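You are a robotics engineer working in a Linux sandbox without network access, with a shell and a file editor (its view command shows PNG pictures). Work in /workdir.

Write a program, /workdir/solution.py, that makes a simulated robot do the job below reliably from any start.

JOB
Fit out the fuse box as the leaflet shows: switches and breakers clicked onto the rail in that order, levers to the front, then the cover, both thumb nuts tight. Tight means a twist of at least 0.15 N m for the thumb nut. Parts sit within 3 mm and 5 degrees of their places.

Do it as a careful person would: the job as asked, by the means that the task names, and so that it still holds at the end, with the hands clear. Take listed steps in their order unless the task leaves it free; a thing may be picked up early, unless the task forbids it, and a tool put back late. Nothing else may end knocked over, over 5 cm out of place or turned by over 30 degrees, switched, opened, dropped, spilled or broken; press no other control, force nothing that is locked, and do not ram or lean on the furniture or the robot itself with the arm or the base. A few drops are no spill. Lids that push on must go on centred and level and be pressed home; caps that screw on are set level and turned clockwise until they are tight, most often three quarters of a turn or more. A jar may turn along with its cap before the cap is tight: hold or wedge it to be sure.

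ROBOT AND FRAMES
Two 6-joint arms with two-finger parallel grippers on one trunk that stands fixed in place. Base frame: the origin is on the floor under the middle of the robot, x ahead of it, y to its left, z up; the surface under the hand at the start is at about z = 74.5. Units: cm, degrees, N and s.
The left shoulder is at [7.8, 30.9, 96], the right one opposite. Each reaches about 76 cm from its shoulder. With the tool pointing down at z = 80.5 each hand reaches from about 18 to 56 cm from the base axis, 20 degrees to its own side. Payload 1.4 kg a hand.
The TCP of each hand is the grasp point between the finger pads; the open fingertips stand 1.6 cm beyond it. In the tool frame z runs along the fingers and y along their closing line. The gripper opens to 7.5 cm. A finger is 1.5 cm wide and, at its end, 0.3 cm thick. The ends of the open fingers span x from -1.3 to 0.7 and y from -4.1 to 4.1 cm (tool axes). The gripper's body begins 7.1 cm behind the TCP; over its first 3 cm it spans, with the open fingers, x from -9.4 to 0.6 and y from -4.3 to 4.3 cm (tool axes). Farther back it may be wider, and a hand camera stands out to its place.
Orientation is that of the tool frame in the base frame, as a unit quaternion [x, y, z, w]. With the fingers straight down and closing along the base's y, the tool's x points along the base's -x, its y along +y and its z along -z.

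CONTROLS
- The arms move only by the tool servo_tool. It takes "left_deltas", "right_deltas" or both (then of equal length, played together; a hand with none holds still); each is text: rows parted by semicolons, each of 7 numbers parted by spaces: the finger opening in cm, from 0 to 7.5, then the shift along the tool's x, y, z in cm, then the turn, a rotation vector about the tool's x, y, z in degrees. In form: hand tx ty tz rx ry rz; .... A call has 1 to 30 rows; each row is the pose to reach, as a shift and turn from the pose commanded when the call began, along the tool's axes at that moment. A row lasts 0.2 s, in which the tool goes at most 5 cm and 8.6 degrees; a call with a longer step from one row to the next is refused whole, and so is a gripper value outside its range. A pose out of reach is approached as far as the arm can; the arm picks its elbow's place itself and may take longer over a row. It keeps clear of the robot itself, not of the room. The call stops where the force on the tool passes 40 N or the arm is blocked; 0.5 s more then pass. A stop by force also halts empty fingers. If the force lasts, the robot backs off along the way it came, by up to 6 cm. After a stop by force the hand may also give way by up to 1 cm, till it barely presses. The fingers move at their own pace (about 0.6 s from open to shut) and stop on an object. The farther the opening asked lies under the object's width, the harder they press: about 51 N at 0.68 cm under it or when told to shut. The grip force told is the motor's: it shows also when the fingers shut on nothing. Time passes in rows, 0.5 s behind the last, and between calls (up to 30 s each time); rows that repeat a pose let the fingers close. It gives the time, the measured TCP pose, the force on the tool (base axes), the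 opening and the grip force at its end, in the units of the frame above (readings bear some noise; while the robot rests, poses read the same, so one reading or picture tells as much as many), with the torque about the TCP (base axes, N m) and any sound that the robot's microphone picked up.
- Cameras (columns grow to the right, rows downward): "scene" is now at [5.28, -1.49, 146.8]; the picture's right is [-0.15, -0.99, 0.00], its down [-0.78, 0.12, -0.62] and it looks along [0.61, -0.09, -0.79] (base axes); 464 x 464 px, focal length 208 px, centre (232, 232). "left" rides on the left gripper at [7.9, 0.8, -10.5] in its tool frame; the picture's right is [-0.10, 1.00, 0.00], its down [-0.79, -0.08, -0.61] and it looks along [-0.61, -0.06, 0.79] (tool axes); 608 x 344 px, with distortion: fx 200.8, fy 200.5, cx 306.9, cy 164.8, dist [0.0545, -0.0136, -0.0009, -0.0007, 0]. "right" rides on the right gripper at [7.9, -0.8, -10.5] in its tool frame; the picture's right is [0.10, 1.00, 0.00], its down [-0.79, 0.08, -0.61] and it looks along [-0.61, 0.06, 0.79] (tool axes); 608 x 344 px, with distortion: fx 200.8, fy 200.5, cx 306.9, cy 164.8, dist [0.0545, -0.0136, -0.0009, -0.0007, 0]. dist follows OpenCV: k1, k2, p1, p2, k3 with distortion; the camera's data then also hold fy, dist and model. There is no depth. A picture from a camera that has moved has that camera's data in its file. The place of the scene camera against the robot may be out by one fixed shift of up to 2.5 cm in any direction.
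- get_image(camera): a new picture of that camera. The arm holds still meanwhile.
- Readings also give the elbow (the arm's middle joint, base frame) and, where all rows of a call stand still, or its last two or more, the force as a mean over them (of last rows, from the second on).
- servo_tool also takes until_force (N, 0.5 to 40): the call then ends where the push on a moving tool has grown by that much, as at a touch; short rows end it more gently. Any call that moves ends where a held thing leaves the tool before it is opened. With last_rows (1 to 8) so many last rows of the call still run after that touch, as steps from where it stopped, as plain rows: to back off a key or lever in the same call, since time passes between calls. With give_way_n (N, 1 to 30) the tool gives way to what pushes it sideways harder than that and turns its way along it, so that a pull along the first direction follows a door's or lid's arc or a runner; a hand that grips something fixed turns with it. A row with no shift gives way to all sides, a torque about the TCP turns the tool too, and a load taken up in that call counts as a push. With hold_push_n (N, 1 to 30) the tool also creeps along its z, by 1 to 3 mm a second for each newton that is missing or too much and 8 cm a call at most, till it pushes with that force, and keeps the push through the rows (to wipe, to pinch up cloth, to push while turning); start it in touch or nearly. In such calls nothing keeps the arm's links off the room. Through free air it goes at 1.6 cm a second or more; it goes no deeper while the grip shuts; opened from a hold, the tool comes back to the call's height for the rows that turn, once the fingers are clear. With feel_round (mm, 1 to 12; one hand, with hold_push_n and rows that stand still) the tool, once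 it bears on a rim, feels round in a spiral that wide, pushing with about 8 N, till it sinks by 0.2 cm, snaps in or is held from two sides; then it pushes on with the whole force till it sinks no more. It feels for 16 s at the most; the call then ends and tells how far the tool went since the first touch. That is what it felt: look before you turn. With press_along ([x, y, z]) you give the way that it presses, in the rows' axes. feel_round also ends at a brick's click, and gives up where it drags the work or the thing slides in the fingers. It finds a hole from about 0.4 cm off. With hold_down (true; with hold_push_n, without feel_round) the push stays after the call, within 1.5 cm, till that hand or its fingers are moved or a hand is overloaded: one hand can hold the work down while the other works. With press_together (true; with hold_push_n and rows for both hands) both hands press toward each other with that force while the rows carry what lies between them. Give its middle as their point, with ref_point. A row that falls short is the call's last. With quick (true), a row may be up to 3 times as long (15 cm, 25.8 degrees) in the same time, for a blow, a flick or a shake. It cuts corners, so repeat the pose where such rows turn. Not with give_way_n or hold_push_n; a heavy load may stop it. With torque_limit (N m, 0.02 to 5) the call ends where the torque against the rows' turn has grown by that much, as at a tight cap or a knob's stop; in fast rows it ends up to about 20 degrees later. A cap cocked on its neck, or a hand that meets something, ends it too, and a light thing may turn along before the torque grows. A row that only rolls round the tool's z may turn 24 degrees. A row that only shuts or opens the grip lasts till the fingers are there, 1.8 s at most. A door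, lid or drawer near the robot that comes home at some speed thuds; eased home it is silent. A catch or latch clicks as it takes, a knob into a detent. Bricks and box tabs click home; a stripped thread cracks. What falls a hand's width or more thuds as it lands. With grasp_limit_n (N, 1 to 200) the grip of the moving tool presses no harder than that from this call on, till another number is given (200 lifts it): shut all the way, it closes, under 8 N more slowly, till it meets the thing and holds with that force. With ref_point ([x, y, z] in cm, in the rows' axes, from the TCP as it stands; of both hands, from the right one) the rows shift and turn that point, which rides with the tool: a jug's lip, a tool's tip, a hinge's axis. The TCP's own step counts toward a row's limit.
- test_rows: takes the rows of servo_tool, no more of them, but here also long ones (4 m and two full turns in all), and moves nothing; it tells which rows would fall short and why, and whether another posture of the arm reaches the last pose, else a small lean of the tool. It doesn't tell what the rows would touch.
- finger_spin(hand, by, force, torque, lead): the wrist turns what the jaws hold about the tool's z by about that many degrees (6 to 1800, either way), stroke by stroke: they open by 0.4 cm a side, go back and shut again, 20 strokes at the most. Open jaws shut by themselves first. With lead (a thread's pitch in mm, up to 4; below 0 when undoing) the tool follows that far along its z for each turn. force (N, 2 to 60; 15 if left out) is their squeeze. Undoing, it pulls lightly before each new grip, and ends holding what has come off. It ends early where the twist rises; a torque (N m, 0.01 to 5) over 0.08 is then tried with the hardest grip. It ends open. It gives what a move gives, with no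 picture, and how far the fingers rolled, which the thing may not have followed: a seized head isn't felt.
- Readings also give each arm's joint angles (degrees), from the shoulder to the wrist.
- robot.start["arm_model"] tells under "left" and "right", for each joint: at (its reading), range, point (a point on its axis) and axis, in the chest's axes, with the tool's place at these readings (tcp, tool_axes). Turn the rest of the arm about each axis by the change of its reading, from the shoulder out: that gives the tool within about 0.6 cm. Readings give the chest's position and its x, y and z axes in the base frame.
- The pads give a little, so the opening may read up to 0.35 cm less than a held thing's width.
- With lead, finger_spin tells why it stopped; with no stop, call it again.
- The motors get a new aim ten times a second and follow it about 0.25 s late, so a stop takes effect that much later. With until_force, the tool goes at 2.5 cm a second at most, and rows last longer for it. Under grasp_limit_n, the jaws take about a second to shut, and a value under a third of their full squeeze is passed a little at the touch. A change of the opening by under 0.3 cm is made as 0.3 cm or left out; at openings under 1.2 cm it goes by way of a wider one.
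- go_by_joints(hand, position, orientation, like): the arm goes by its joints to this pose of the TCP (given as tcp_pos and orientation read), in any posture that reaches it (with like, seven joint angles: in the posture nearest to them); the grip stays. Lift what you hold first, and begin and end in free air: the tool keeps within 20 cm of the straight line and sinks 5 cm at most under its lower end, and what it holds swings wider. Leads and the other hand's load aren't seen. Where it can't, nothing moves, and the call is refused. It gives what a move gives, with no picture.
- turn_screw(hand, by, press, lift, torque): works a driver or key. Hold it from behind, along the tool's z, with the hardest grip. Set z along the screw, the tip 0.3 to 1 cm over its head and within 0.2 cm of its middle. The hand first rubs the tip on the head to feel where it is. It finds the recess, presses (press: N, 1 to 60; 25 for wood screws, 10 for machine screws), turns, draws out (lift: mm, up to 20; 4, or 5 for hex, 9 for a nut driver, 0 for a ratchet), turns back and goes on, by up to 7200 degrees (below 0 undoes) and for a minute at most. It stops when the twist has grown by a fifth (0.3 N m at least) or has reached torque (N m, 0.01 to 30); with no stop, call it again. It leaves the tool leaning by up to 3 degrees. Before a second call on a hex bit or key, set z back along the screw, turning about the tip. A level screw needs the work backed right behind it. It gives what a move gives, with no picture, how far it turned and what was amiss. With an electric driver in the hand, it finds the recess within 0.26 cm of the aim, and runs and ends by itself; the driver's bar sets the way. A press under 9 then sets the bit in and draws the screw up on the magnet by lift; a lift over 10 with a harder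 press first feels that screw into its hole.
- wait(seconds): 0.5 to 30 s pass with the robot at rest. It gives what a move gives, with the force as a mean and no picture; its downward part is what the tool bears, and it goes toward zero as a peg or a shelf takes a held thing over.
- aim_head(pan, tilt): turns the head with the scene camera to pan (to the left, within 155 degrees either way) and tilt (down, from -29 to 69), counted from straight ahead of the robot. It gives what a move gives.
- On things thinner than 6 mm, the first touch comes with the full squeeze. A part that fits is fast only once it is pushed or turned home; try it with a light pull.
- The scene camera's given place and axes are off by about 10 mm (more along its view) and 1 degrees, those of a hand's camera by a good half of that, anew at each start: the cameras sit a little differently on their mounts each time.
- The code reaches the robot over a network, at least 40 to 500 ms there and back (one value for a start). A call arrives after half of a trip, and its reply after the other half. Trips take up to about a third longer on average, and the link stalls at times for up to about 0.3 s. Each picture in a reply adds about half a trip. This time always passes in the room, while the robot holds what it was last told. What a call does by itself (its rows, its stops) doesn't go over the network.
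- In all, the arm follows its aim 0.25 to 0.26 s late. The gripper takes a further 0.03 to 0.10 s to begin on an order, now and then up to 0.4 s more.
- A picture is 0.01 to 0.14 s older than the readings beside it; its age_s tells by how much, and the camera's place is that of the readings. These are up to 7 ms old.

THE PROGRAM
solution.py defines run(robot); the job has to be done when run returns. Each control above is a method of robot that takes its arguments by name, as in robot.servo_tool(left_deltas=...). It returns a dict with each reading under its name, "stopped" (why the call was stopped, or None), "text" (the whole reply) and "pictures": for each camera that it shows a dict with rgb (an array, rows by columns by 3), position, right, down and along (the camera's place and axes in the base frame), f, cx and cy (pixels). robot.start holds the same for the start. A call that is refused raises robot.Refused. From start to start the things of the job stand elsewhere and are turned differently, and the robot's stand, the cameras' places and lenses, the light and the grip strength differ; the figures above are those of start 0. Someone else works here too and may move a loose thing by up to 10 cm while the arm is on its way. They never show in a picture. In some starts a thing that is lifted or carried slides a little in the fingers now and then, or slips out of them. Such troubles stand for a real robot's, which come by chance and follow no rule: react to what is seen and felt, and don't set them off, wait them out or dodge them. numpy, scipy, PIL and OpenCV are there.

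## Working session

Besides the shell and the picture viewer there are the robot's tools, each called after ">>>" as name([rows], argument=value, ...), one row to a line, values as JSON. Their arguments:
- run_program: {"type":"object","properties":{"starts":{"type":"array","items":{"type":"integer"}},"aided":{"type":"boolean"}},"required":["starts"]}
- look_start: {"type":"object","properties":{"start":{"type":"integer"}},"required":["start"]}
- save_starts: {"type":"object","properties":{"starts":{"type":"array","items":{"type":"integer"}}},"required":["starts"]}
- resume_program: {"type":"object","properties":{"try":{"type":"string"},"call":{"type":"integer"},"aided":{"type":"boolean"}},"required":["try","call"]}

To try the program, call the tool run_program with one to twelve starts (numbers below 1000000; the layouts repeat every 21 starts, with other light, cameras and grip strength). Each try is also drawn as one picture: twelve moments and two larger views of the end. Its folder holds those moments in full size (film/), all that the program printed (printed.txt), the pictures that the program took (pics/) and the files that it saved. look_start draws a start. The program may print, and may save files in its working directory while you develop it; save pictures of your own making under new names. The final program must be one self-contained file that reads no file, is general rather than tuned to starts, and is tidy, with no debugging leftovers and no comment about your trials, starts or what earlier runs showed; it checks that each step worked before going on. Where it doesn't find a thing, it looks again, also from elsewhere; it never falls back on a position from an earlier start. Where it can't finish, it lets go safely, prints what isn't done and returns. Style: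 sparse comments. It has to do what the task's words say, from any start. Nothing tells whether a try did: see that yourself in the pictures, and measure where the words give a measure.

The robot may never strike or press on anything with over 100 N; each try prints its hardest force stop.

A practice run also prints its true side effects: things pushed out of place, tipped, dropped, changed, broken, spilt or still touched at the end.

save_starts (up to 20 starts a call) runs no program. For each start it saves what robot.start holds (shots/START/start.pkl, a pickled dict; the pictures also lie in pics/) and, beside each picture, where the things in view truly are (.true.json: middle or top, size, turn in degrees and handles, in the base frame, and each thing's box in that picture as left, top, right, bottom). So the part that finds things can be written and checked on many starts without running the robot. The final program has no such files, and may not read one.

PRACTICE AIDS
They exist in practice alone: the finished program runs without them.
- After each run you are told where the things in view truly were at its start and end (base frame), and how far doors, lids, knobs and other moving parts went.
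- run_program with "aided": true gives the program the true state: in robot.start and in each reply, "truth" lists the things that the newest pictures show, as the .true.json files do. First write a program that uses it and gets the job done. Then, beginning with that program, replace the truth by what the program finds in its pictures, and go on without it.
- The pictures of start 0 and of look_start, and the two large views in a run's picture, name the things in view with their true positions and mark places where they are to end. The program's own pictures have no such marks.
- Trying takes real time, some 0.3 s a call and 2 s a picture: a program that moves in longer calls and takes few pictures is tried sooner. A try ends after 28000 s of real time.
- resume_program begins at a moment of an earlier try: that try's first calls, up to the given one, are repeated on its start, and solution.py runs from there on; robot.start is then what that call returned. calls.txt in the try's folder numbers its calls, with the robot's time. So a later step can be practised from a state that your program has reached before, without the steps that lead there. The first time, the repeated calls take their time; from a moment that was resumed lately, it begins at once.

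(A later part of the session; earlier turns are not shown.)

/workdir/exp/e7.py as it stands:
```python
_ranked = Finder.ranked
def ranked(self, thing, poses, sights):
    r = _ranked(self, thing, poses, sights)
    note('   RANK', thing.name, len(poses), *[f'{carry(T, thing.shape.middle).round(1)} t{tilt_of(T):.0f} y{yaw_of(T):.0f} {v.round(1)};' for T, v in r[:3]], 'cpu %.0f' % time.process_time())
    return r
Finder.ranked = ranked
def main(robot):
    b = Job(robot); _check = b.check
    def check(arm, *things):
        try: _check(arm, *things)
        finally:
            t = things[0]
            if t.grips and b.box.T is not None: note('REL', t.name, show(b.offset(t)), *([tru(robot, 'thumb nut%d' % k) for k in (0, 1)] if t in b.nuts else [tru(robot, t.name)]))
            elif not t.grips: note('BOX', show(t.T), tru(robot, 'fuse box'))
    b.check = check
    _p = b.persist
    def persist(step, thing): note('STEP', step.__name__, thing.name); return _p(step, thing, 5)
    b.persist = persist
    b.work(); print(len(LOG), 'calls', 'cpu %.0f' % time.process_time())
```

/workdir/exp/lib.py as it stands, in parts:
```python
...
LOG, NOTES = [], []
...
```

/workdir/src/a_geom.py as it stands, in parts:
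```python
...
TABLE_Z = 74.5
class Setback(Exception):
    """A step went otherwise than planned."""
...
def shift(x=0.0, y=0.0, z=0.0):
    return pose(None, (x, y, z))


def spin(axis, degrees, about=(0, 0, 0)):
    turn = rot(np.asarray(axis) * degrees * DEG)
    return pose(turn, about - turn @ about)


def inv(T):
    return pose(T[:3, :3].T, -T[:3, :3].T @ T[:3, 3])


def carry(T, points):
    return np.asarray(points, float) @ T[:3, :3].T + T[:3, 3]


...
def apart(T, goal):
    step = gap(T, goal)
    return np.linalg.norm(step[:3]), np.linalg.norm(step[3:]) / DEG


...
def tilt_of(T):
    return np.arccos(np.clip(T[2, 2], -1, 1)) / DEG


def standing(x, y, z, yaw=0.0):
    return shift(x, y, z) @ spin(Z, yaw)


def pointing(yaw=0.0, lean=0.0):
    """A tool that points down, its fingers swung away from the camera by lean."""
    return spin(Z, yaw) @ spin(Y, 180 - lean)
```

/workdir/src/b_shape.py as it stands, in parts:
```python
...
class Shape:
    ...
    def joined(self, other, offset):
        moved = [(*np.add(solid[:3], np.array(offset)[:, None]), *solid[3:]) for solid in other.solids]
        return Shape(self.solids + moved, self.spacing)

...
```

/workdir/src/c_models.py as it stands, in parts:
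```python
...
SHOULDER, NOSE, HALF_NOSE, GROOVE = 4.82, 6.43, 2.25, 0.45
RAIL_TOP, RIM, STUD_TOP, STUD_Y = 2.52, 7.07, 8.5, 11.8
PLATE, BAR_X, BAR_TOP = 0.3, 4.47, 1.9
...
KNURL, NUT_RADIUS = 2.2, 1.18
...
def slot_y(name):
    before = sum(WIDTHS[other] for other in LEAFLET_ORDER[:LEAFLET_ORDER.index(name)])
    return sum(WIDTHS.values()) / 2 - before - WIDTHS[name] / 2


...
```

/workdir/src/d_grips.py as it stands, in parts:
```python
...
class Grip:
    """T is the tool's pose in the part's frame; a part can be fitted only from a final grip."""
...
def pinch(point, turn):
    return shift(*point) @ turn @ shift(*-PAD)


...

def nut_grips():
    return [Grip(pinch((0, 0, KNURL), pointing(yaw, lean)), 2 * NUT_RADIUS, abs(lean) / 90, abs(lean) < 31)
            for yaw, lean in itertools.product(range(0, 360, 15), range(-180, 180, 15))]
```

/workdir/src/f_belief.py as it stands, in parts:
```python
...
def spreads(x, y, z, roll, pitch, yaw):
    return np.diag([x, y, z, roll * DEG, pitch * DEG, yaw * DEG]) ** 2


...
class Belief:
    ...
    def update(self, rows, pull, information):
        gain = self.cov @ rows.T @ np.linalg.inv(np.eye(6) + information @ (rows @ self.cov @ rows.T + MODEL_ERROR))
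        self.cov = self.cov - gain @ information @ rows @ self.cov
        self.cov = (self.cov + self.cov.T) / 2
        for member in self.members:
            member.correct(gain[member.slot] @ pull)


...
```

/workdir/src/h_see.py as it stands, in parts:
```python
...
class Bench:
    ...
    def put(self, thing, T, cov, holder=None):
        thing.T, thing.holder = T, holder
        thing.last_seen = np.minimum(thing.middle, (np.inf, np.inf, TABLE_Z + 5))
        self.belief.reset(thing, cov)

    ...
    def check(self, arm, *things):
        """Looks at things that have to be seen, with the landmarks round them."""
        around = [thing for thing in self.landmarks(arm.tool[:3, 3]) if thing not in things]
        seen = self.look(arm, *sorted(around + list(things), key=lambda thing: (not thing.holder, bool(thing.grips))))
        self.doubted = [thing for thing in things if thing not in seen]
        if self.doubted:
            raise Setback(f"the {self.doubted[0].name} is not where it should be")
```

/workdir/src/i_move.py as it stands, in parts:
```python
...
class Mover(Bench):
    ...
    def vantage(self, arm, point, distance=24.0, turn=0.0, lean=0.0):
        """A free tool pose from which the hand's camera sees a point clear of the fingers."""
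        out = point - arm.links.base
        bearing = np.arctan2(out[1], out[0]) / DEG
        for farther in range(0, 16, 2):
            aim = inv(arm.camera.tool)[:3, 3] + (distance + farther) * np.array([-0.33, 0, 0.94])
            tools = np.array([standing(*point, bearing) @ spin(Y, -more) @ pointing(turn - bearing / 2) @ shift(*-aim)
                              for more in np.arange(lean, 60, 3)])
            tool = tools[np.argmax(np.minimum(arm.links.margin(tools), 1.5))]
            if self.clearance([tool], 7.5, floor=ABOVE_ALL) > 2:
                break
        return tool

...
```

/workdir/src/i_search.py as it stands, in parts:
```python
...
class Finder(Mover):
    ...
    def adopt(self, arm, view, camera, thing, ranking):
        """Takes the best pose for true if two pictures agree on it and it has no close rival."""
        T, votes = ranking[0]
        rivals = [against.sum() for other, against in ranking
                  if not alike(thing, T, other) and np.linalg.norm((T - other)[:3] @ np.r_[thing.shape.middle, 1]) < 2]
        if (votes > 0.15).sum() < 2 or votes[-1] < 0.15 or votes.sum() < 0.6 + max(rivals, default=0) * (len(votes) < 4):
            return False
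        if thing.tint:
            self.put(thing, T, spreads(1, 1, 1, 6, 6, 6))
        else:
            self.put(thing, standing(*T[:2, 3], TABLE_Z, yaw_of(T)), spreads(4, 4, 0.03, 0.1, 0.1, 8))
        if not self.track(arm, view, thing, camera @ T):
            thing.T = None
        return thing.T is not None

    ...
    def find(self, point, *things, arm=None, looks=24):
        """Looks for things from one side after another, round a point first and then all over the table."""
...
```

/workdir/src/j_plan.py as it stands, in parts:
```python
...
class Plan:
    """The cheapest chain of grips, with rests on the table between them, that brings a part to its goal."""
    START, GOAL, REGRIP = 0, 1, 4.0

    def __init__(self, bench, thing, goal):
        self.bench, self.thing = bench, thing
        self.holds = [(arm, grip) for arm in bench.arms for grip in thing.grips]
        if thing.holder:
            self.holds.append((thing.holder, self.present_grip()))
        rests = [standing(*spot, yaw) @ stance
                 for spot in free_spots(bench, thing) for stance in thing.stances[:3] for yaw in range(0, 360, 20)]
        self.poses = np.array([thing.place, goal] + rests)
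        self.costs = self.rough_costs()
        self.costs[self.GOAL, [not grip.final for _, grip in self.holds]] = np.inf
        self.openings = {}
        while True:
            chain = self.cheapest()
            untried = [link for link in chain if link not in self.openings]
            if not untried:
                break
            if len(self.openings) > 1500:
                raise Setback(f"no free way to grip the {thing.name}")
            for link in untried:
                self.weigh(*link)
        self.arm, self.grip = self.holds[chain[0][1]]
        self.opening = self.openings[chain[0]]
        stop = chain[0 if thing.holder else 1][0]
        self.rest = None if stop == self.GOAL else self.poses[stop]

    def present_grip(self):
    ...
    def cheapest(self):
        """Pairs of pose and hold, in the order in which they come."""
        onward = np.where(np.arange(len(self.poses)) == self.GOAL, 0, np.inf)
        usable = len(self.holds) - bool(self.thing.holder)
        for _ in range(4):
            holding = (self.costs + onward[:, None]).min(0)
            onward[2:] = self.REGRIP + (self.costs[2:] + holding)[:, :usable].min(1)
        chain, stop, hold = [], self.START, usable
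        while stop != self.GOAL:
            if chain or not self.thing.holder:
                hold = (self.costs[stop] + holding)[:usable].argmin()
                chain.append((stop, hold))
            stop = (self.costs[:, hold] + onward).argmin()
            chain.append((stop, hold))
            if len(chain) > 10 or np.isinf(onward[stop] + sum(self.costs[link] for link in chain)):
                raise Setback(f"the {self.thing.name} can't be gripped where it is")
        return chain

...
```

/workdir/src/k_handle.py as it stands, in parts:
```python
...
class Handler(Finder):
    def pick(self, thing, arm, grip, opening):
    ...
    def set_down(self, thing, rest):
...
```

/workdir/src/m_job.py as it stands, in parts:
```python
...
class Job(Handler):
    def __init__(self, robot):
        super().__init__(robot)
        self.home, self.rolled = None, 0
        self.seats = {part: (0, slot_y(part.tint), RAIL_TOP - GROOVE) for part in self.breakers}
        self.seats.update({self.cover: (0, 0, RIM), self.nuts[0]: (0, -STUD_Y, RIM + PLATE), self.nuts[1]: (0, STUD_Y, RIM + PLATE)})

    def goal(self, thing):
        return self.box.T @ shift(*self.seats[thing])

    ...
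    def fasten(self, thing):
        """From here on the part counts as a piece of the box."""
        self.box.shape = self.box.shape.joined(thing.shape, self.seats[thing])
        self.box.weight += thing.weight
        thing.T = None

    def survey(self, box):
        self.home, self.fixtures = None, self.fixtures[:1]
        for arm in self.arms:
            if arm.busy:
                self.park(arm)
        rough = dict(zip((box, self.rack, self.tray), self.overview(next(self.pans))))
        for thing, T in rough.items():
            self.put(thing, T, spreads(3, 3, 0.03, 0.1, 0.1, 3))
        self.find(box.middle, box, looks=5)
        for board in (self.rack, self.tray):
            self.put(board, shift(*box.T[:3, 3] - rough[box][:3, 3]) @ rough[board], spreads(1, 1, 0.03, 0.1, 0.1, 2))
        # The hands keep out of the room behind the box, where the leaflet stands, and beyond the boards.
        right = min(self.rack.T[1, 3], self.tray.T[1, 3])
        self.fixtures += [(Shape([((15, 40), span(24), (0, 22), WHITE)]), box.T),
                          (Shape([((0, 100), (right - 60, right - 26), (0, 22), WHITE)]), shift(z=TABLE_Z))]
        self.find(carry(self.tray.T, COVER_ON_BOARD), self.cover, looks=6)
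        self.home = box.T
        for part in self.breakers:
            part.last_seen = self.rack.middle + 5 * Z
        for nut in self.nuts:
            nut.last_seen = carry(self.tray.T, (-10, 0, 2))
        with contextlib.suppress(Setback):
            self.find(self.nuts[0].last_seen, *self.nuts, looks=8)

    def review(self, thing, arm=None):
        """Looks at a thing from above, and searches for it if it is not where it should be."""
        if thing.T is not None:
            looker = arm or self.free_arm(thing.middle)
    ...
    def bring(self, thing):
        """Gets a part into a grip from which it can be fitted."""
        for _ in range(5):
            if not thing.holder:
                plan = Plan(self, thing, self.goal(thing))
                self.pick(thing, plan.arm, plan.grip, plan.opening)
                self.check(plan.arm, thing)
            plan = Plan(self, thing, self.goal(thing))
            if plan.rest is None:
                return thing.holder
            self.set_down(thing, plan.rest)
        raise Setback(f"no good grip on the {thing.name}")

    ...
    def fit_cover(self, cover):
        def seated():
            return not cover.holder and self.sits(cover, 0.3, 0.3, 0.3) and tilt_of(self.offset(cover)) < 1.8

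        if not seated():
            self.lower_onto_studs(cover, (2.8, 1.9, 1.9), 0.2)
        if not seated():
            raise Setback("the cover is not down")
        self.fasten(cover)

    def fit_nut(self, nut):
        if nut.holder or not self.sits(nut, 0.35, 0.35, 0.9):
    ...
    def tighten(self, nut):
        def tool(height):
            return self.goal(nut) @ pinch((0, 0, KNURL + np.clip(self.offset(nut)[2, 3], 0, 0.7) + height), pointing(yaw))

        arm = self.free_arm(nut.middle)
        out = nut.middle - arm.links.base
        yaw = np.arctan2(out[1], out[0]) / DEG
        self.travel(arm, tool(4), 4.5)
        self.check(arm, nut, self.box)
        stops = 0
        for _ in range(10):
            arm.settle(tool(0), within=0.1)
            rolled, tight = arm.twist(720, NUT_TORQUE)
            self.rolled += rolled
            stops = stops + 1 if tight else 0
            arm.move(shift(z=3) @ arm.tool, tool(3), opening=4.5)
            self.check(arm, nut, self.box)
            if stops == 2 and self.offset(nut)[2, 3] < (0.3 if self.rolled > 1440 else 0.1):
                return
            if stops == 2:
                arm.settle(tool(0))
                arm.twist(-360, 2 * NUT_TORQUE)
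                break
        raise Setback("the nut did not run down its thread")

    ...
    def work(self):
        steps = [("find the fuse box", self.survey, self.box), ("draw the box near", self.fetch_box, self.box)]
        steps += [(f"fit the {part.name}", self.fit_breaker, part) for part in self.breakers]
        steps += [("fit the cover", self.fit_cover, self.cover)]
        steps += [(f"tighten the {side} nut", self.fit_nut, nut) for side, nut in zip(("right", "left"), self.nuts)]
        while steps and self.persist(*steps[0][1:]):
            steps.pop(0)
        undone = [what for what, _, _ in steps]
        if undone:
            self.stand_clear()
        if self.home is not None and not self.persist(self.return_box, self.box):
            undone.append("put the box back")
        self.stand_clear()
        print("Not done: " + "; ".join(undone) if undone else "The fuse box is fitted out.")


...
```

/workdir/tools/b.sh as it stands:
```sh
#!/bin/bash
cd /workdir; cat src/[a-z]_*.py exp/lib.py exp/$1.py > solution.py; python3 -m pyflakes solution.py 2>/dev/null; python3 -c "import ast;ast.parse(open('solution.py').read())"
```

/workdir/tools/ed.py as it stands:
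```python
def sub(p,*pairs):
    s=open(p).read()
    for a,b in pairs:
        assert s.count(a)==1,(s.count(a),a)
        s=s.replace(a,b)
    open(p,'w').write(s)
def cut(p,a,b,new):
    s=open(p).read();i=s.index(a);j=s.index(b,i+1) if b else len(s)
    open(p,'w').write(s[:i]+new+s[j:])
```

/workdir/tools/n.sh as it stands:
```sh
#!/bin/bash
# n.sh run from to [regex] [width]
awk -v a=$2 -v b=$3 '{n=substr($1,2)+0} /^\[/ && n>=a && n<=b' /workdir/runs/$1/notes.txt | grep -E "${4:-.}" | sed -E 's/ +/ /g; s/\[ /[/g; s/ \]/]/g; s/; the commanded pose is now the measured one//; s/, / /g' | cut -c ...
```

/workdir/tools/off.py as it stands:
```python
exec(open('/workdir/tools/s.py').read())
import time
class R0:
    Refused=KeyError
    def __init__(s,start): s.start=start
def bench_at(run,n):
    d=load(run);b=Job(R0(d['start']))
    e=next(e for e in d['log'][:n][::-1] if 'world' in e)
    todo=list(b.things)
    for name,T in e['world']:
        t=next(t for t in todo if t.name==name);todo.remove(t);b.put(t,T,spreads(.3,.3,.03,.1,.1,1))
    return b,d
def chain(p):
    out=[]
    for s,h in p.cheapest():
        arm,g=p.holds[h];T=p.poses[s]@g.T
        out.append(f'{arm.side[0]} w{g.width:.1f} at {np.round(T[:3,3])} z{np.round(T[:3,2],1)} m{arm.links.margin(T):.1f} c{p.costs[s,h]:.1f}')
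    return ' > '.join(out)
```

```bash
cd /workdir && cat > /tmp/p.py <<'E'
exec(open('tools/ed.py').read())
sub('src/i_move.py',("for more in np.arange(lean, 60, 3)])","for more in sorted(range(-24, 60, 3), key=lambda more: abs(more - lean))])"))
sub('src/i_search.py',
('''        if (votes > 0.15).sum() < 2 or votes[-1] < 0.15 or votes.sum() < 0.6 + max(rivals, default=0) * (len(votes) < 4):
''','''        lead = votes.sum() - max(rivals + [2 if thing in self.nuts else 0]) * (len(votes) < 4)
        if (votes > 0.15).sum() < 2 or votes[-1] < 0.15 or lead < 0.6:
'''))
cut('src/d_grips.py','def nut_grips():',None,'''def nut_grips():
    """A nut that lay on its side goes onto its stud with the hand nearly level, beside the box."""
    return [Grip(pinch((0, 0, KNURL), pointing(yaw, lean)), 2 * NUT_RADIUS, abs(lean) / 90, -11 < lean < 31 or -76 < lean < -59)
            for yaw, lean in itertools.product(range(0, 360, 15), (*range(-180, 180, 10), -65))]
''')
sub('src/j_plan.py',
('''that brings a part to its goal."""
    START, GOAL, REGRIP = 0, 1, 4.0

    def __init__(self, bench, thing, goal):
        self.bench, self.thing = bench, thing
''','''that brings a part to one of its goals."""
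    START, REGRIP = 0, 4.0

    def __init__(self, bench, thing, goals):
        self.bench, self.thing, self.first_rest = bench, thing, 1 + len(goals)
'''),
('np.array([thing.place, goal] + rests)','np.array([thing.place] + goals + rests)'),
('self.costs[self.GOAL, [not','self.costs[1:self.first_rest, [not'),
('''        self.rest = None if stop == self.GOAL else self.poses[stop]
''','''        self.next_pose, self.arrives = self.poses[stop], stop < self.first_rest
'''),
('''        onward = np.where(np.arange(len(self.poses)) == self.GOAL, 0, np.inf)
''','''        onward, rests = np.full(len(self.poses), np.inf), slice(self.first_rest, None)
        onward[1:self.first_rest] = 0
'''),
('onward[2:] = self.REGRIP + (self.costs[2:] + holding)','onward[rests] = self.REGRIP + (self.costs[rests] + holding)'),
('while stop != self.GOAL:','while onward[stop] > 0:'))
sub('src/m_job.py',
('''        self.seats = {part: (0, slot_y(part.tint), RAIL_TOP - GROOVE) for part in self.breakers}
        self.seats.update({self.cover: (0, 0, RIM), self.nuts[0]: (0, -STUD_Y, RIM + PLATE), self.nuts[1]: (0, STUD_Y, RIM + PLATE)})
''','''        self.seats = {part: shift(0, slot_y(part.tint), RAIL_TOP - GROOVE) for part in self.breakers}
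        self.seats.update({nut: shift(0, y, RIM + PLATE) for nut, y in zip(self.nuts, (-STUD_Y, STUD_Y))})
        self.seats[self.cover] = shift(z=RIM)
'''),
('return self.box.T @ shift(*self.seats[thing])','return self.box.T @ self.seats[thing]'),
('joined(thing.shape, self.seats[thing])','joined(thing.shape, self.seats[thing][:3, 3])'),
('''        for _ in range(5):
            if not thing.holder:
                plan = Plan(self, thing, self.goal(thing))
                self.pick(thing, plan.arm, plan.grip, plan.opening)
                self.check(plan.arm, thing)
            plan = Plan(self, thing, self.goal(thing))
            if plan.rest is None:
                return thing.holder
            self.set_down(thing, plan.rest)
''','''        for _ in range(10):
            plan = Plan(self, thing, [self.goal(thing) @ spin(Z, yaw) for yaw in range(0, 360, 15 if thing in self.nuts else 360)])
            if not thing.holder:
                self.pick(thing, plan.arm, plan.grip, plan.opening)
                self.check(plan.arm, thing)
            elif plan.arrives:
                self.seats[thing] = inv(self.box.T) @ plan.next_pose
                return thing.holder
            else:
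                self.set_down(thing, plan.next_pose)
'''),
('''            raise Setback("the cover is not down")
        self.fasten(cover)
''','''            raise Setback("the cover is not down")
        self.fasten(cover)
        self.find_nuts()
'''),
('''        for nut in self.nuts:
            nut.last_seen = carry(self.tray.T, (-10, 0, 2))
        with contextlib.suppress(Setback):
            self.find(self.nuts[0].last_seen, *self.nuts, looks=8)
''','''        for nut in self.nuts:
            nut.last_seen = carry(self.tray.T, (-10, 0, 2))
        self.find_nuts()

    def find_nuts(self):
        with contextlib.suppress(Setback):
            self.find(np.mean([nut.last_seen for nut in self.nuts], axis=0), *self.nuts, looks=6)
'''))
E
python3 /tmp/p.py
cat >> tools/off.py <<'E'
def dress(b):
    for t in b.breakers+[b.cover]: b.fasten(t)
class P(Plan):
    def __init__(s,*a):
        s.ok=False
        try: super().__init__(*a);s.ok=True
        except Setback as e: s.err=e
def goals(b,t): return [b.goal(t) @ spin(Z, yaw) for yaw in range(0, 360, 15 if t in b.nuts else 360)]
E
cat > /tmp/t.py <<'E'
exec(open('tools/off.py').read())
b,d=bench_at('013_start2',420);dress(b)
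b.nuts[0].T=b.nuts[1].T=None
for nut in b.nuts:
  for xy in ((36,-43),(27.4,-40)):
    for yaw in range(0,360,60):
        b.put(nut,standing(*xy,TABLE_Z,yaw)@nut.stances[1],spreads(.1,.1,.1,1,1,1));t0=time.time()
        p=P(b,nut,goals(b,nut));print(yaw,chain(p) if p.ok else p.err,len(p.openings),'%.1f'%(time.time()-t0))
  nut.T=None
E
python3 /tmp/t.py | sed -E 's/ +/ /g; s/\[ /[/g; s/ \]/]/g; s/w2.4 at //g'
```

```text
0 r [37. -43. 76.] z[-0.1 0. -1.] m6.3 c1.1 > r [30. -44. 76.] z[0.1 0.1 -1.] m4.7 c1.3 > r [30. -44. 76.] z[0.3 0.3 -0.9] m7.9 c2.4 > r [39. -16. 85.] z[-0.2 0.8 -0.5] m6.1 c1.7 73 1.9
60 r [37. -42. 76.] z[-0.2 -0.4 -0.9] m3.0 c2.4 > r [39. -16. 85.] z[-0.2 0.8 -0.5] m6.1 c1.7 10 1.5
120 r [35. -42. 76.] z[0.2 -0.4 -0.9] m8.3 c2.3 > r [39. -16. 85.] z[-0.2 0.8 -0.5] m6.1 c1.7 10 1.5
180 r [35. -43. 76.] z[0.4 0. -0.9] m7.7 c2.2 > r [39. -16. 85.] z[-0.2 0.8 -0.5] m6.1 c1.7 10 1.5
240 r [35. -44. 76.] z[0.2 0.4 -0.9] m6.6 c2.4 > r [39. -16. 85.] z[-0.2 0.8 -0.5] m6.1 c1.7 10 1.5
300 r [36. -44. 76.] z[-0. 0.1 -1.] m6.5 c1.2 > r [30. -44. 76.] z[0.1 0.1 -1.] m4.7 c1.3 > r [30. -44. 76.] z[0.3 0.3 -0.9] m7.9 c2.4 > r [39. -16. 85.] z[-0.2 0.8 -0.5] m6.1 c1.7 73 1.9
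0 r [28. -40. 76.] z[-0.1 0. -1.] m8.5 c1.1 > r [30. -41. 76.] z[0.1 0.1 -1.] m3.4 c1.4 > r [30. -41. 76.] z[0.3 0.3 -0.9] m6.7 c2.4 > r [39. -16. 85.] z[-0.2 0.8 -0.5] m6.1 c1.7 70 1.9
60 r [28. -39. 76.] z[-0.2 -0.4 -0.9] m2.7 c2.4 > r [39. -16. 85.] z[-0.2 0.8 -0.5] m6.1 c1.7 10 1.5
120 r [27. -39. 76.] z[0.2 -0.4 -0.9] m2.9 c2.3 > r [39. -16. 85.] z[-0.2 0.8 -0.5] m6.1 c1.7 10 1.5
180 r [27. -40. 76.] z[-0.3 0. -1.] m8.0 c1.9 > r [33. -29. 76.] z[-0.3 0. -1.] m6.8 c1.9 > r [33. -29. 76.] z[0.4 0. -0.9] m4.5 c2.1 > r [39. -16. 85.] z[-0.2 0.8 -0.5] m6.1 c1.7 107 2.1
240 r [27. -41. 76.] z[0.2 0.4 -0.9] m5.4 c2.4 > r [39. -16. 85.] z[-0.2 0.8 -0.5] m6.1 c1.7 10 1.5
300 r [28. -41. 76.] z[-0. 0.1 -1.] m8.6 c1.2 > r [30. -41. 76.] z[0.1 0.1 -1.] m3.4 c1.4 > r [30. -41. 76.] z[0.3 0.3 -0.9] m6.7 c2.4 > r [39. -16. 85.] z[-0.2 0.8 -0.5] m6.1 c1.7 69 1.9
0 r [37. -43. 76.] z[-0.4 0. -0.9] m4.0 c1.9 > r [36. 19. 76.] z[0.4 -0. -0.9] m1.0 c3.6 > l [36. 19. 76.] z[0.4 0. -0.9] m7.6 c2.2 > l [38. 9. 84.] z[-0.2 -0.8 -0.5] m5.1 c1.8 58 2.1
60 r [37. -42. 76.] z[-0.2 -0.4 -0.9] m3.0 c2.4 > r [36. 19. 76.] z[0.3 0.3 -0.9] m1.8 c2.3 > l [36. 19. 76.] z[0.3 0.3 -0.9] m8.7 c2.3 > l [38. 9. 84.] z[-0.2 -0.8 -0.5] m5.1 c1.8 58 2.1
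120 r [35. -42. 76.] z[0.2 -0.4 -0.9] m8.3 c2.3 > r [36. 19. 76.] z[0.3 0.3 -0.9] m1.8 c2.3 > l [36. 19. 76.] z[0.3 0.3 -0.9] m8.7 c2.3 > l [38. 9. 84.] z[-0.2 -0.8 -0.5] m5.1 c1.8 55 2.1
180 r [35. -43. 76.] z[0.4 0. -0.9] m7.7 c2.2 > r [36. 19. 76.] z[0.3 0.3 -0.9] m1.8 c2.3 > l [36. 19. 76.] z[0.3 0.3 -0.9] m8.7 c2.3 > l [38. 9. 84.] z[-0.2 -0.8 -0.5] m5.1 c1.8 55 2.1
240 r [35. -44. 76.] z[0.2 0.4 -0.9] m6.6 c2.4 > r [36. 19. 76.] z[0.3 0.3 -0.9] m1.8 c2.3 > l [36. 19. 76.] z[0.3 0.3 -0.9] m8.7 c2.3 > l [38. 9. 84.] z[-0.2 -0.8 -0.5] m5.1 c1.8 67 2.2
300 r [37. -44. 76.] z[-0.2 0.4 -0.9] m4.5 c2.0 > r [36. 19. 76.] z[0.4 -0. -0.9] m1.0 c3.6 > l [36. 19. 76.] z[0.4 0. -0.9] m7.6 c2.2 > l [38. 9. 84.] z[-0.2 -0.8 -0.5] m5.1 c1.8 58 2.1
0 r [28. -40. 76.] z[-0.4 0. -0.9] m6.8 c1.9 > r [36. 19. 76.] z[0.4 -0. -0.9] m1.0 c3.6 > l [36. 19. 76.] z[0.4 0. -0.9] m7.6 c2.2 > l [38. 9. 84.] z[-0.2 -0.8 -0.5] m5.1 c1.8 45 1.9
60 r [28. -39. 76.] z[-0.2 -0.4 -0.9] m2.7 c2.4 > r [36. 19. 76.] z[0.3 0.3 -0.9] m1.8 c2.3 > l [36. 19. 76.] z[0.3 0.3 -0.9] m8.7 c2.3 > l [38. 9. 84.] z[-0.2 -0.8 -0.5] m5.1 c1.8 49 2.1
120 r [27. -39. 76.] z[0.2 -0.4 -0.9] m2.9 c2.3 > r [36. 19. 76.] z[0.3 0.3 -0.9] m1.8 c2.3 > l [36. 19. 76.] z[0.3 0.3 -0.9] m8.7 c2.3 > l [38. 9. 84.] z[-0.2 -0.8 -0.5] m5.1 c1.8 38 2.0
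180 r [27. -40. 76.] z[-0.3 0. -1.] m8.0 c1.9 > r [33. -29. 76.] z[-0.3 0. -1.] m6.8 c1.9 > r [33. -29. 76.] z[0.4 0. -0.9] m4.5 c2.1 > r [36. 19. 76.] z[0.3 0.3 -0.9] m1.8 c2.3 > l [36. 19. 76.] z[0.3 0.3 -0.9] m8.7 c2.3 > l [38. 9. 84.] z[-0.2 -0.8 -0.5] m5.1 c1.8 230 2.9
240 r [27. -41. 76.] z[0.2 0.4 -0.9] m5.4 c2.4 > r [36. 19. 76.] z[0.3 0.3 -0.9] m1.8 c2.3 > l [36. 19. 76.] z[0.3 0.3 -0.9] m8.7 c2.3 > l [38. 9. 84.] z[-0.2 -0.8 -0.5] m5.1 c1.8 53 2.1
300 r [28. -41. 76.] z[-0.2 0.4 -0.9] m7.0 c2.0 > r [36. 19. 76.] z[0.4 -0. -0.9] m1.0 c3.6 > l [36. 19. 76.] z[0.4 0. -0.9] m7.6 c2.2 > l [38. 9. 84.] z[-0.2 -0.8 -0.5] m5.1 c1.8 49 1.9
```

```bash
cd /workdir && cat > /tmp/p.py <<'E'
exec(open('tools/ed.py').read())
sub('src/m_job.py',
('''            self.find(np.mean([nut.last_seen for nut in self.nuts], axis=0), *self.nuts, looks=6)
''','''            self.find(np.mean([nut.last_seen for nut in self.nuts], axis=0), *self.nuts, looks=6)
            # A nut that lies gets the nearer stud.
            seats = sorted((self.seats[nut] for nut in self.nuts), key=lambda seat: apart(self.box.T @ seat, self.tray.T))
            self.seats.update(zip(sorted(self.nuts, key=lambda nut: -tilt_of(nut.T)), seats))
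'''),
('zip(("right", "left"), self.nuts)','zip(("first", "second"), self.nuts)'),('for side, nut in','for which, nut in'),('{side} nut','{which} nut'))
s=open('exp/e7.py').read()
i=s.index('def main(robot)')
open('exp/lib.py','a').write(s[:i]+s[i:].replace('def main(robot)','def make(robot, tries=5)').replace('_p(step, thing, 5)','_p(step, thing, tries)').replace("    b.work(); print(len(LOG), 'calls', 'cpu %.0f' % time.process_time())","    return b"))
open('exp/e7.py','w').write('''def main(robot):
    b = make(robot, 6); b.work(); print(len(LOG), 'calls', 'cpu %.0f' % time.process_time())
''')
open('exp/e8.py','w').write('''def main(robot):
    b = make(robot, 4)
    b.fit_breaker = lambda part: None
    b.tighten = lambda nut: b.review(nut)
    b.return_box = lambda box: None
    b.work(); print(len(LOG), 'calls', 'cpu %.0f' % time.process_time())
''')
E
python3 /tmp/p.py; tools/b.sh e8
```

```text
(no output)
```

>>> run_program(starts=[1,8,3,4], aided=true)

```text
start 1: the program ran to its end; ended at 411 s after 199 calls; force stops 0; side effects: none; picture: runs/014_start1/film.png
truly, at the start (base frame, cm): fuse box cover middle [49.3, -36.0, 77.5], turned -92.0 degrees; red main switch middle [51.6, 36.5, 79.3], turned -91.0 degrees; orange safety switch middle [52.0, 51.5, 79.3], turned -91.0 degrees; purple breaker middle [40.1, 41.3, 79.3], turned -91.0 degrees; yellow breaker middle [40.4, 52.8, 79.3], turned -91.0 degrees; blue breaker middle [51.8, 44.0, 79.3], turned -91.0 degrees; black breaker middle [40.0, 35.8, 79.3], turned -91.0 degrees; green breaker middle [40.3, 47.1, 79.3], turned -91.0 degrees; thumb nut middle [37.6, -30.5, 76.6], turned -171.0 degrees; thumb nut middle [35.0, -42.9, 75.6], turned 179.0 degrees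; breaker board middle [46.0, 44.1, 75.3], turned -91.0 degrees; fuse box middle [49.0, -2.5, 78.8], turned -90.0 degrees; cover board middle [47.3, -35.9, 75.5], turned -92.0 degrees
truly, at the end (base frame, cm): fuse box cover middle [38.4, -2.0, 82.6], turned -91.0 degrees; red main switch middle [51.6, 36.5, 79.3], turned -91.0 degrees; orange safety switch middle [52.0, 51.5, 79.3], turned -91.0 degrees; purple breaker middle [40.1, 41.3, 79.3], turned -91.0 degrees; yellow breaker middle [40.4, 52.8, 79.3], turned -91.0 degrees; blue breaker middle [51.8, 44.0, 79.3], turned -91.0 degrees; black breaker middle [40.0, 35.8, 79.3], turned -91.0 degrees; green breaker middle [40.3, 47.1, 79.3], turned -91.0 degrees; thumb nut middle [38.1, -13.8, 83.9], turned -64.0 degrees; thumb nut middle [38.5, 9.8, 83.9], turned 17.0 degrees; breaker board middle [46.0, 44.1, 75.3], turned -91.0 degrees; cover board middle [47.3, -35.9, 75.5], turned -92.0 degrees; polishing rag middle [38.2, -82.9, 96.1], its own corners [[24.5, -96.2, 96.1], [50.5, -96.6, 96.1], [51.3, -70.4, 96.1], [25.2, -69.9, 96.1]], 100% lying open
The fuse box is fitted out.
199 calls cpu 119

start 8: the program ran to its end; ended at 332 s after 154 calls; force stops 0; side effects: none; picture: runs/014_start8/film.png
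truly, at the start (base frame, cm): fuse box cover middle [48.5, -35.5, 77.5], turned -90.0 degrees; red main switch middle [53.6, 35.2, 79.3], turned -91.0 degrees; orange safety switch middle [53.8, 50.2, 79.3], turned -91.0 degrees; purple breaker middle [42.1, 39.8, 79.3], turned -91.0 degrees; yellow breaker middle [42.2, 51.3, 79.3], turned -91.0 degrees; blue breaker middle [53.7, 42.7, 79.3], turned -91.0 degrees; black breaker middle [42.0, 34.3, 79.3], turned -91.0 degrees; green breaker middle [42.1, 45.6, 79.3], turned -91.0 degrees; thumb nut middle [35.9, -31.0, 76.0], turned 133.0 degrees; thumb nut middle [27.4, -39.6, 75.7], turned 164.0 degrees; cover board middle [46.5, -35.5, 75.5], turned -90.0 degrees; breaker board middle [47.9, 42.8, 75.3], turned -91.0 degrees; polishing rag middle [38.2, -82.9, 96.1], its own corners [[24.5, -96.2, 96.1], [50.5, -96.6, 96.1], [51.3, -70.4, 96.1], [25.2, -69.9, 96.1]], 100% lying open
truly, at the end (base frame, cm): fuse box cover middle [39.0, -2.2, 82.6], turned -92.0 degrees; red main switch middle [53.6, 35.2, 79.3], turned -91.0 degrees; orange safety switch middle [53.8, 50.2, 79.3], turned -91.0 degrees; purple breaker middle [42.1, 39.8, 79.3], turned -91.0 degrees; yellow breaker middle [42.2, 51.3, 79.3], turned -91.0 degrees; blue breaker middle [53.7, 42.7, 79.3], turned -91.0 degrees; black breaker middle [42.0, 34.3, 79.3], turned -91.0 degrees; green breaker middle [42.1, 45.6, 79.3], turned -91.0 degrees; thumb nut middle [35.9, -31.0, 76.0], turned 134.0 degrees; thumb nut middle [39.3, 9.5, 83.9], turned -161.0 degrees; breaker board middle [47.9, 42.8, 75.3], turned -91.0 degrees; cover board middle [46.5, -35.5, 75.5], turned -90.0 degrees; polishing rag middle [38.2, -82.9, 96.1], its own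 corners [[24.5, -96.2, 96.1], [50.5, -96.6, 96.1], [51.3, -70.4, 96.1], [25.2, -69.9, 96.1]], 100% lying open
thumb nut, try 1: the thumb nut can't be gripped where it is
thumb nut, try 2: the thumb nut can't be gripped where it is
thumb nut, try 3: the thumb nut can't be gripped where it is
thumb nut, try 4: the thumb nut can't be gripped where it is
Not done: tighten the second nut
154 calls cpu 114

start 3: the program ran to its end; ended at 335 s after 184 calls; force stops 0; side effects: none; picture: runs/014_start3/film.png
truly, at the start (base frame, cm): fuse box cover middle [54.6, -36.5, 77.5], turned -91.0 degrees; red main switch middle [58.8, 36.7, 79.3], turned -90.0 degrees; orange safety switch middle [58.9, 51.7, 79.3], turned -90.0 degrees; purple breaker middle [47.2, 41.3, 79.3], turned -90.0 degrees; yellow breaker middle [47.3, 52.8, 79.3], turned -90.0 degrees; blue breaker middle [58.9, 44.2, 79.3], turned -90.0 degrees; black breaker middle [47.2, 35.8, 79.3], turned -90.0 degrees; green breaker middle [47.3, 47.1, 79.3], turned -90.0 degrees; thumb nut middle [44.2, -31.3, 76.8], turned -91.0 degrees; thumb nut middle [42.4, -41.2, 76.6], turned 80.0 degrees; cover board middle [52.6, -36.4, 75.5], turned -91.0 degrees; breaker board middle [53.1, 44.3, 75.3], turned -90.0 degrees; polishing rag middle [43.2, -82.9, 96.1], its own corners [[29.5, -96.2, 96.1], [55.5, -96.6, 96.1], [56.3, -70.4, 96.1], [30.2, -69.9, 96.1]], 100% lying open
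truly, at the end (base frame, cm): fuse box cover middle [38.6, -1.8, 82.6], turned -92.0 degrees; red main switch middle [58.8, 36.7, 79.3], turned -90.0 degrees; orange safety switch middle [58.9, 51.7, 79.3], turned -90.0 degrees; purple breaker middle [47.2, 41.3, 79.3], turned -90.0 degrees; yellow breaker middle [47.3, 52.8, 79.3], turned -90.0 degrees; blue breaker middle [58.9, 44.2, 79.3], turned -90.0 degrees; black breaker middle [47.2, 35.8, 79.3], turned -90.0 degrees; green breaker middle [47.3, 47.1, 79.3], turned -90.0 degrees; thumb nut middle [38.9, 9.9, 83.9], turned -152.0 degrees; thumb nut middle [38.0, -13.7, 83.9], turned -84.0 degrees; breaker board middle [53.1, 44.3, 75.3], turned -90.0 degrees; cover board middle [52.6, -36.4, 75.5], turned -91.0 degrees; polishing rag middle [43.2, -82.9, 96.1], its own corners [[29.5, -96.2, 96.1], [55.5, -96.6, 96.1], [56.3, -70.4, 96.1], [30.2, -69.9, 96.1]], 100% lying open
truly, parts that move: vice handle turns from 0 (shut) to 4900 (open) degrees: 0 at the start, 0 to 0 on the way, 0 at the end
cover, try 1: the fuse box is not where it should be
The fuse box is fitted out.
184 calls cpu 98

start 4: the program ran to its end; ended at 399 s after 176 calls; force stops 0; side effects: none; picture: runs/014_start4/film.png
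truly, at the start (base frame, cm): fuse box cover middle [48.5, -45.5, 77.5], turned -90.0 degrees; red main switch middle [55.2, 26.5, 79.3], turned -90.0 degrees; orange safety switch middle [55.2, 41.5, 79.3], turned -90.0 degrees; purple breaker middle [43.6, 31.0, 79.3], turned -90.0 degrees; yellow breaker middle [43.6, 42.5, 79.3], turned -90.0 degrees; blue breaker middle [55.2, 34.0, 79.3], turned -90.0 degrees; black breaker middle [43.6, 25.5, 79.3], turned -90.0 degrees; green breaker middle [43.6, 36.8, 79.3], turned -90.0 degrees; thumb nut middle [38.0, -40.5, 76.8], turned -90.0 degrees; thumb nut middle [37.0, -48.3, 76.6], turned -134.0 degrees; fuse box middle [49.0, -12.5, 78.8], turned -90.0 degrees; breaker board middle [49.4, 34.0, 75.3], turned -90.0 degrees; vice handle middle [54.3, 74.0, 77.7], turned to 0.0 degrees (shut 0.0, open 4900.0); cover board middle [46.5, -45.5, 75.5], turned -90.0 degrees
truly, at the end (base frame, cm): fuse box cover middle [37.6, -4.0, 82.6], turned -89.0 degrees; red main switch middle [55.2, 26.5, 79.3], turned -90.0 degrees; orange safety switch middle [55.2, 41.5, 79.3], turned -90.0 degrees; purple breaker middle [43.6, 31.0, 79.3], turned -90.0 degrees; yellow breaker middle [43.6, 42.5, 79.3], turned -90.0 degrees; blue breaker middle [55.2, 34.0, 79.3], turned -90.0 degrees; black breaker middle [43.6, 25.5, 79.3], turned -90.0 degrees; green breaker middle [43.6, 36.8, 79.3], turned -90.0 degrees; thumb nut middle [37.5, 7.7, 83.9], turned -121.0 degrees; thumb nut middle [37.7, -15.9, 83.9], turned -108.0 degrees; cover board middle [46.5, -45.5, 75.5], turned -90.0 degrees; breaker board middle [49.4, 34.0, 75.3], turned -90.0 degrees
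truly, parts that move: vice handle turns from 0 (shut) to 4900 (open) degrees: 0 at the start, 0 to 0 on the way, 0 at the end
cover, try 1: the fuse box is not where it should be
thumb nut, try 1: the thumb nut is not where it should be
The fuse box is fitted out.
176 calls cpu 99
```

```bash
cd /workdir; tools/n.sh 014_start1 60 200 'PLAN thumb|SETBACK|STEP fit_nut|NOFIT (thumb|fuse)|REL thumb|fit thumb' 260 | sed -E 's/box \[[^]]*\] -?[0-9]+//g; s/w2.4 at //g; s/thumb nut//' | cut -c1-190 | head -70
```

```text
[84] fit  q0.88/124/x0 at [36.07 -31.04 76.76 -7.75 93.8 6.98] chg [0. -0.01 -0.07 -0.58 1.56 -0.17] 0.0s
[88] fit  q0.95/107/x0 at [34.81 -44.31 75.33 -50.93 59.26 69.23] chg [0.01 0.01 0.03 -0.83 1.49 -0.11] 0.0s
[88] STEP fit_nut 
[88] PLAN  r [38. -31. 77.] z[-0.1 -0. -1.] m6.6 c1.0 > r [28. -26. 76.] z[-0. 0.1 -1.] m3.6 c1.5 > r [27. -26. 76.] z[0.2 -0.4 -0.9] m4.3 c2.4 > r [38. -14. 84.] z[-0.2 0.8 -0.5] m5.9 c1.7 
[91] fit  q0.92/120/x1 at [36.01 -31.01 76.8 -7.98 95.98 6.91] chg [0.07 0.03 -0.02 0.03 2.23 -0.13] 0.1s
[91] REL  [-2.1 -17.36 -5.12 -7.92 95.94 6.92] TRUE [-0.2 -28.81 2.1] yaw 9.0 tilt 90  TRUE [-2.59 -40.95 1.1] yaw 270.0 tilt 75 
[93] fit  q0.89/121/x0 at [35.98 -31. 76.83 -8. 96.29 6.78] chg [0.04 0.02 -0.04 0.06 0.32 0.07] 0.1s
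[93] REL  [-2.12 -17.35 -5.08 -7.95 96.24 6.8] TRUE [-0.2 -28.81 2.1] yaw 9.0 tilt 90  TRUE [-2.59 -40.95 1.1] yaw 270.0 tilt 75 
[99] fit  q0.92/60/x0 at [35.73 -31.03 79.17 -7.68 96.79 6.77] chg [0.06 0.01 -0.06 -0.01 0.01 -0.1] 0.1s
[99] REL  [-2.34 -17.36 -2.73 -7.71 96.64 6.8] TRUE [-0.4 -28.71 4.4] yaw 10.0 tilt 90  TRUE [-2.59 -40.95 1.1] yaw 270.0 tilt 75 
[99] PLAN  r [28. -26. 76.] z[-0. 0.1 -1.] m3.5 c0.6 > r [27. -26. 76.] z[0.2 -0.4 -0.9] m4.3 c2.4 > r [38. -14. 84.] z[-0.2 0.8 -0.5] m5.9 c1.7 28 1.8s
[103] fit  q0.92/60/x0 at [28.79 -28.07 78.74 -86.48 49.97 93.32] chg [0. 0. -0.02 0. 0.49 0.02] 0.1s
[109] fit  q0.90/120/x2 at [28.46 -27.89 75.81 -86.7 50.89 92.78] chg [-0.34 0.01 -0.01 0.02 1.32 0.68] 0.2s
[109] PLAN  r [27. -26. 77.] z[0.2 -0.4 -0.9] m4.3 c1.1 > r [38. -14. 84.] z[-0.2 0.8 -0.5] m5.9 c1.7 3 1.6s
[113] fit  q0.95/99/x1 at [28.43 -27.81 75.74 -88.05 51.33 92.26] chg [0.16 -0.04 -0.05 -0.15 -1.17 -0.29] 0.1s
[113] REL  [-9.69 -14.04 -6.18 -87.99 51.32 92.18] TRUE [-10.07 -24.48 1.2] yaw 120.0 tilt 90  TRUE [-2.59 -40.95 1.1] yaw 270.0 tilt 75 
[115] fit  q0.94/94/x1 at [28.38 -27.79 75.75 -89.1 51.69 91.84] chg [0.04 -0.05 -0.04 -0.12 -0.96 -0.24] 0.1s
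[115] REL  [-9.72 -14.02 -6.16 -89.06 51.66 91.78] TRUE [-10.07 -24.48 1.2] yaw 120.0 tilt 90  TRUE [-2.59 -40.95 1.1] yaw 270.0 tilt 75 
[120] fit  q0.92/37/x0 at [28.35 -27.81 78.11 -89.78 52.37 90.86] chg [-0.11 -0.02 0.04 0.18 -0.99 0.32] 0.1s
[120] REL  [-9.77 -14.02 -3.85 -89.62 52.34 90.94] TRUE [-10.17 -24.48 3.5] yaw 116.0 tilt 90  TRUE [-2.59 -40.95 1.1] yaw 270.0 tilt 75 
[120] PLAN  r [38. -14. 85.] z[-0.2 0.8 -0.5] m5.7 c1.1 2 1.6s
[124] fit  q0.90/37/x0 at [37.88 -13.73 86.34 -0.73 0.86 105.15] chg [-0.03 0. 0.04 0.05 -0.27 0.1] 0.1s
[124] REL  [-0.1 -0.04 4.37 -0.3 0.69 0.11] TRUE [0.21 -11.9 13.3] yaw 27.0 tilt 1  TRUE [-2.59 -40.95 1.1] yaw 270.0 tilt 75 
[127] fit  q0.89/32/x0 at [37.99 -13.75 83.67 -0.46 0.73 105.1] chg [-0.04 -0. 0.03 0.06 -0.15 0.11] 0.1s
[127] REL  [-0.08 -0.06 1.74 0.05 0.65 0.13] TRUE [0.21 -11.8 10.7] yaw 27.0 tilt 1  TRUE [-2.59 -40.95 1.1] yaw 270.0 tilt 75 
[130] fit  q0.90/33/x0 at [37.97 -13.68 83.47 -0.74 0.82 104.85] chg [-0.01 0. 0.01 0.02 -0.22 0.05] 0.1s
[130] REL  [-0.02 0.01 1.54 0.11 0.88 0.01] TRUE [0.11 -11.8 10.5] yaw 27.0 tilt 1  TRUE [-2.59 -40.95 1.1] yaw 270.0 tilt 75 
[132] fit  q0.90/36/x0 at [37.89 -13.75 82.29 -0.69 0.57 105.22] chg [0.02 0.01 -0. 0.01 0.17 0.03] 0.1s
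[132] REL  [0.01 0.06 0.4 -0.11 0.64 0.39] TRUE [0.01 -11.8 9.4] yaw 27.0 tilt 0  TRUE [-2.59 -40.95 1.1] yaw 270.0 tilt 75 
[136] fit  q0.98/72/x0 at [37.91 -13.72 82.24 -0.18 0.34 105.22] chg [-0.06 0.03 0.05 0.08 0.42 0.15] 0.1s
[136] REL  [0.02 0.08 0.32 0.06 0.22 0.31] TRUE [0.01 -11.8 9.4] yaw 27.0 tilt 0  TRUE [-2.59 -40.95 1.1] yaw 270.0 tilt 75 
[139] fit  q0.97/86/x1 at [38.05 -13.78 82.27 -0.21 -0.03 105.23] chg [-0.14 -0.06 -0.03 -0.12 -0.31 -0.04] 0.1s
[139] REL  [0.04 -0. 0.35 -0.25 0.1 0.15] TRUE [0.01 -11.8 9.4] yaw 27.0 tilt 0  TRUE [-2.59 -40.95 1.1] yaw 270.0 tilt 75 
[139] STEP fit_nut 
[139] PLAN  r [35. -42. 77.] z[0. 0.1 -1.] m7.6 c2.7 > r [31. -23. 76.] z[0. -0.1 -1.] m7.8 c1.3 > l [30. -23. 76.] z[0.2 -0.4 -0.9] m1.3 c3.0 > l [38. 10. 84.] z[-0.2 -0.8 -0.5] m5.3 c1.7 9
[142] fit  q0.70/101/x0 q0.70/101/x0 at [35.01 -44.38 75.29 -50.95 59.33 69.17] chg [0.07 0.04 0.01 -0.01 -0.18 0.11] 0.2s
[142] REL  [-3.07 -54.16 -6.67 -50.92 59.22 69.07] TRUE [0.01 -11.8 9.4] yaw 27.0 tilt 0  TRUE [-2.59 -40.95 1.1] yaw 270.0 tilt 75 
[145] fit  q0.73/96/x0 q0.72/97/x0 at [34.99 -44.35 75.31 -51.29 59.87 68.73] chg [0.04 -0.03 -0.01 -0.09 -0.66 0.22] 0.2s
[145] REL  [-3.09 -54.12 -6.65 -51.27 59.76 68.64] TRUE [0.01 -11.8 9.4] yaw 27.0 tilt 0  TRUE [-2.59 -40.95 1.1] yaw 270.0 tilt 75 
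[151] fit  q0.92/44/x0 at [34.78 -44.04 77.01 -51.49 59.96 68.53] chg [0.05 -0. -0.02 -0.01 -0.34 -0.11] 0.1s
[151] REL  [-3.29 -53.81 -4.93 -51.48 59.79 68.4] TRUE [0.01 -11.8 9.4] yaw 27.0 tilt 0  TRUE [-2.79 -40.75 2.8] yaw 270.0 tilt 75 
[151] PLAN  r [31. -23. 77.] z[0. -0.1 -1.] m7.9 c0.2 > l [30. -23. 76.] z[0.2 -0.4 -0.9] m1.3 c3.0 > l [38. 10. 84.] z[-0.2 -0.8 -0.5] m5.3 c1.7 22 1.8s
[155] fit  q0.94/42/x0 at [31.76 -24.98 78.68 -85.93 49.54 94.03] chg [-0.01 0. 0.01 -0.01 0.02 -0.07] 0.1s
[161] fit  q0.96/103/x0 at [31.39 -25.2 75.68 -86.41 50.48 93.67] chg [0.02 -0.13 0.03 0.02 -0.39 0.09] 0.2s
[161] PLAN  l [30. -23. 77.] z[0.2 -0.4 -0.9] m1.5 c2.0 > l [38. 10. 84.] z[-0.2 -0.8 -0.5] m5.3 c1.7 13 1.7s
[166] NOFIT fuse box q0.40/32/x0 q0.41/33/x0 at [38. -2. 74.54 -0.07 0.13 -0.14] chg [0. 0. 0. 0. 0. 0.] 0.2s
[166] fit  q0.96/98/x4 at [31.26 -25.12 75.79 -86.76 51.63 92.42] chg [0.11 -0.16 -0.27 0.36 -1. 0.52] 0.1s
[166] REL  [-6.68 -34.96 -6.16 -87.14 51.19 92.65] TRUE [0.01 -11.8 9.4] yaw 27.0 tilt 0  TRUE [-7.22 -21.93 1.2] yaw -61.0 tilt 90 
[170] fit  q0.96/93/x2 at [31.23 -25.16 75.78 -87.59 52.36 91.63] chg [-0.03 -0.13 -0.04 0.08 -1.05 0.06] 0.1s
[170] REL  [-6.62 -35.02 -6.17 -88.07 51.82 91.95] TRUE [0.01 -11.8 9.4] yaw 27.0 tilt 0  TRUE [-7.22 -21.93 1.2] yaw -61.0 tilt 90 
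[176] fit  q0.92/37/x0 at [31.03 -24.94 77.33 -88.66 52.85 91.12] chg [-0.02 -0. 0.01 -0.02 -1.75 -0.03] 0.1s
[176] REL  [-6.77 -34.8 -4.74 -89.24 52.22 91.4] TRUE [0.01 -11.8 9.4] yaw 27.0 tilt 0  TRUE [-7.42 -21.73 2.6] yaw -60.0 tilt 89 
[176] PLAN  l [38. 11. 85.] z[-0.2 -0.8 -0.5] m5.1 c1.1 2 1.5s
[180] fit  q0.77/37/x0 q0.77/38/x0 at [38.3 9.81 86.33 0.66 0.61 -106.1] chg [-0.03 -0. 0.04 -0.03 -0.26 -0.06] 0.2s
[180] REL  [-0.02 -0.4 4.34 0.27 0.76 -0.2] TRUE [0.01 -11.8 9.4] yaw 27.0 tilt 0  TRUE [-0.21 11.9 13.2] yaw 108.0 tilt 1 
[185] fit  q0.84/34/x0 at [38.37 9.76 83.66 0.69 1.05 -106.27] chg [0.01 0. -0.03 -0.05 -0.5 -0.1] 0.1s
[185] REL  [-0.1 0.03 1.73 -0.17 1.17 -0.13] TRUE [0.01 -11.8 9.4] yaw 27.0 tilt 0  TRUE [0.19 11.91 10.6] yaw 109.0 tilt 1 
[188] fit  q0.85/35/x0 at [38.43 9.72 83.45 0.2 0.48 -106.08] chg [0.01 0. -0.01 -0.03 -0.15 -0.06] 0.1s
[188] REL  [-0.01 0.02 1.54 -0.07 0.48 -0.05] TRUE [0.01 -11.8 9.4] yaw 27.0 tilt 0  TRUE [0.19 11.81 10.4] yaw 109.0 tilt 0 
[190] fit  q0.93/38/x0 at [38.33 9.8 82.33 0.56 0.53 -106.8] chg [0. 0. 0. -0.03 0.06 -0.06] 0.1s
[190] REL  [0. -0.09 0.49 0.1 0.64 -0.89] TRUE [0.01 -11.8 9.4] yaw 27.0 tilt 0  TRUE [-0.01 11.8 9.4] yaw 108.0 tilt 0 
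[194] fit  q0.98/73/x0 at [38.32 9.76 82.27 0.27 0.03 -106.83] chg [-0.09 -0.02 0.09 0.08 0.34 0.15] 0.1s
[194] REL  [0.04 -0.08 0.37 0.27 0.3 -0.88] TRUE [0.01 -11.8 9.4] yaw 27.0 tilt 0  TRUE [-0.01 11.8 9.4] yaw 108.0 tilt 0 
[197] fit  q0.98/87/x1 at [38.48 9.82 82.27 0.3 -0.27 -106.83] chg [-0.12 0.07 0. 0.09 -0.29 0.03] 0.1s
[197] REL  [0.04 -0.03 0.37 0.52 0.19 -0.66] TRUE [0.01 -11.8 9.4] yaw 27.0 tilt 0  TRUE [-0.01 11.8 9.4] yaw 108.0 tilt 0 
```

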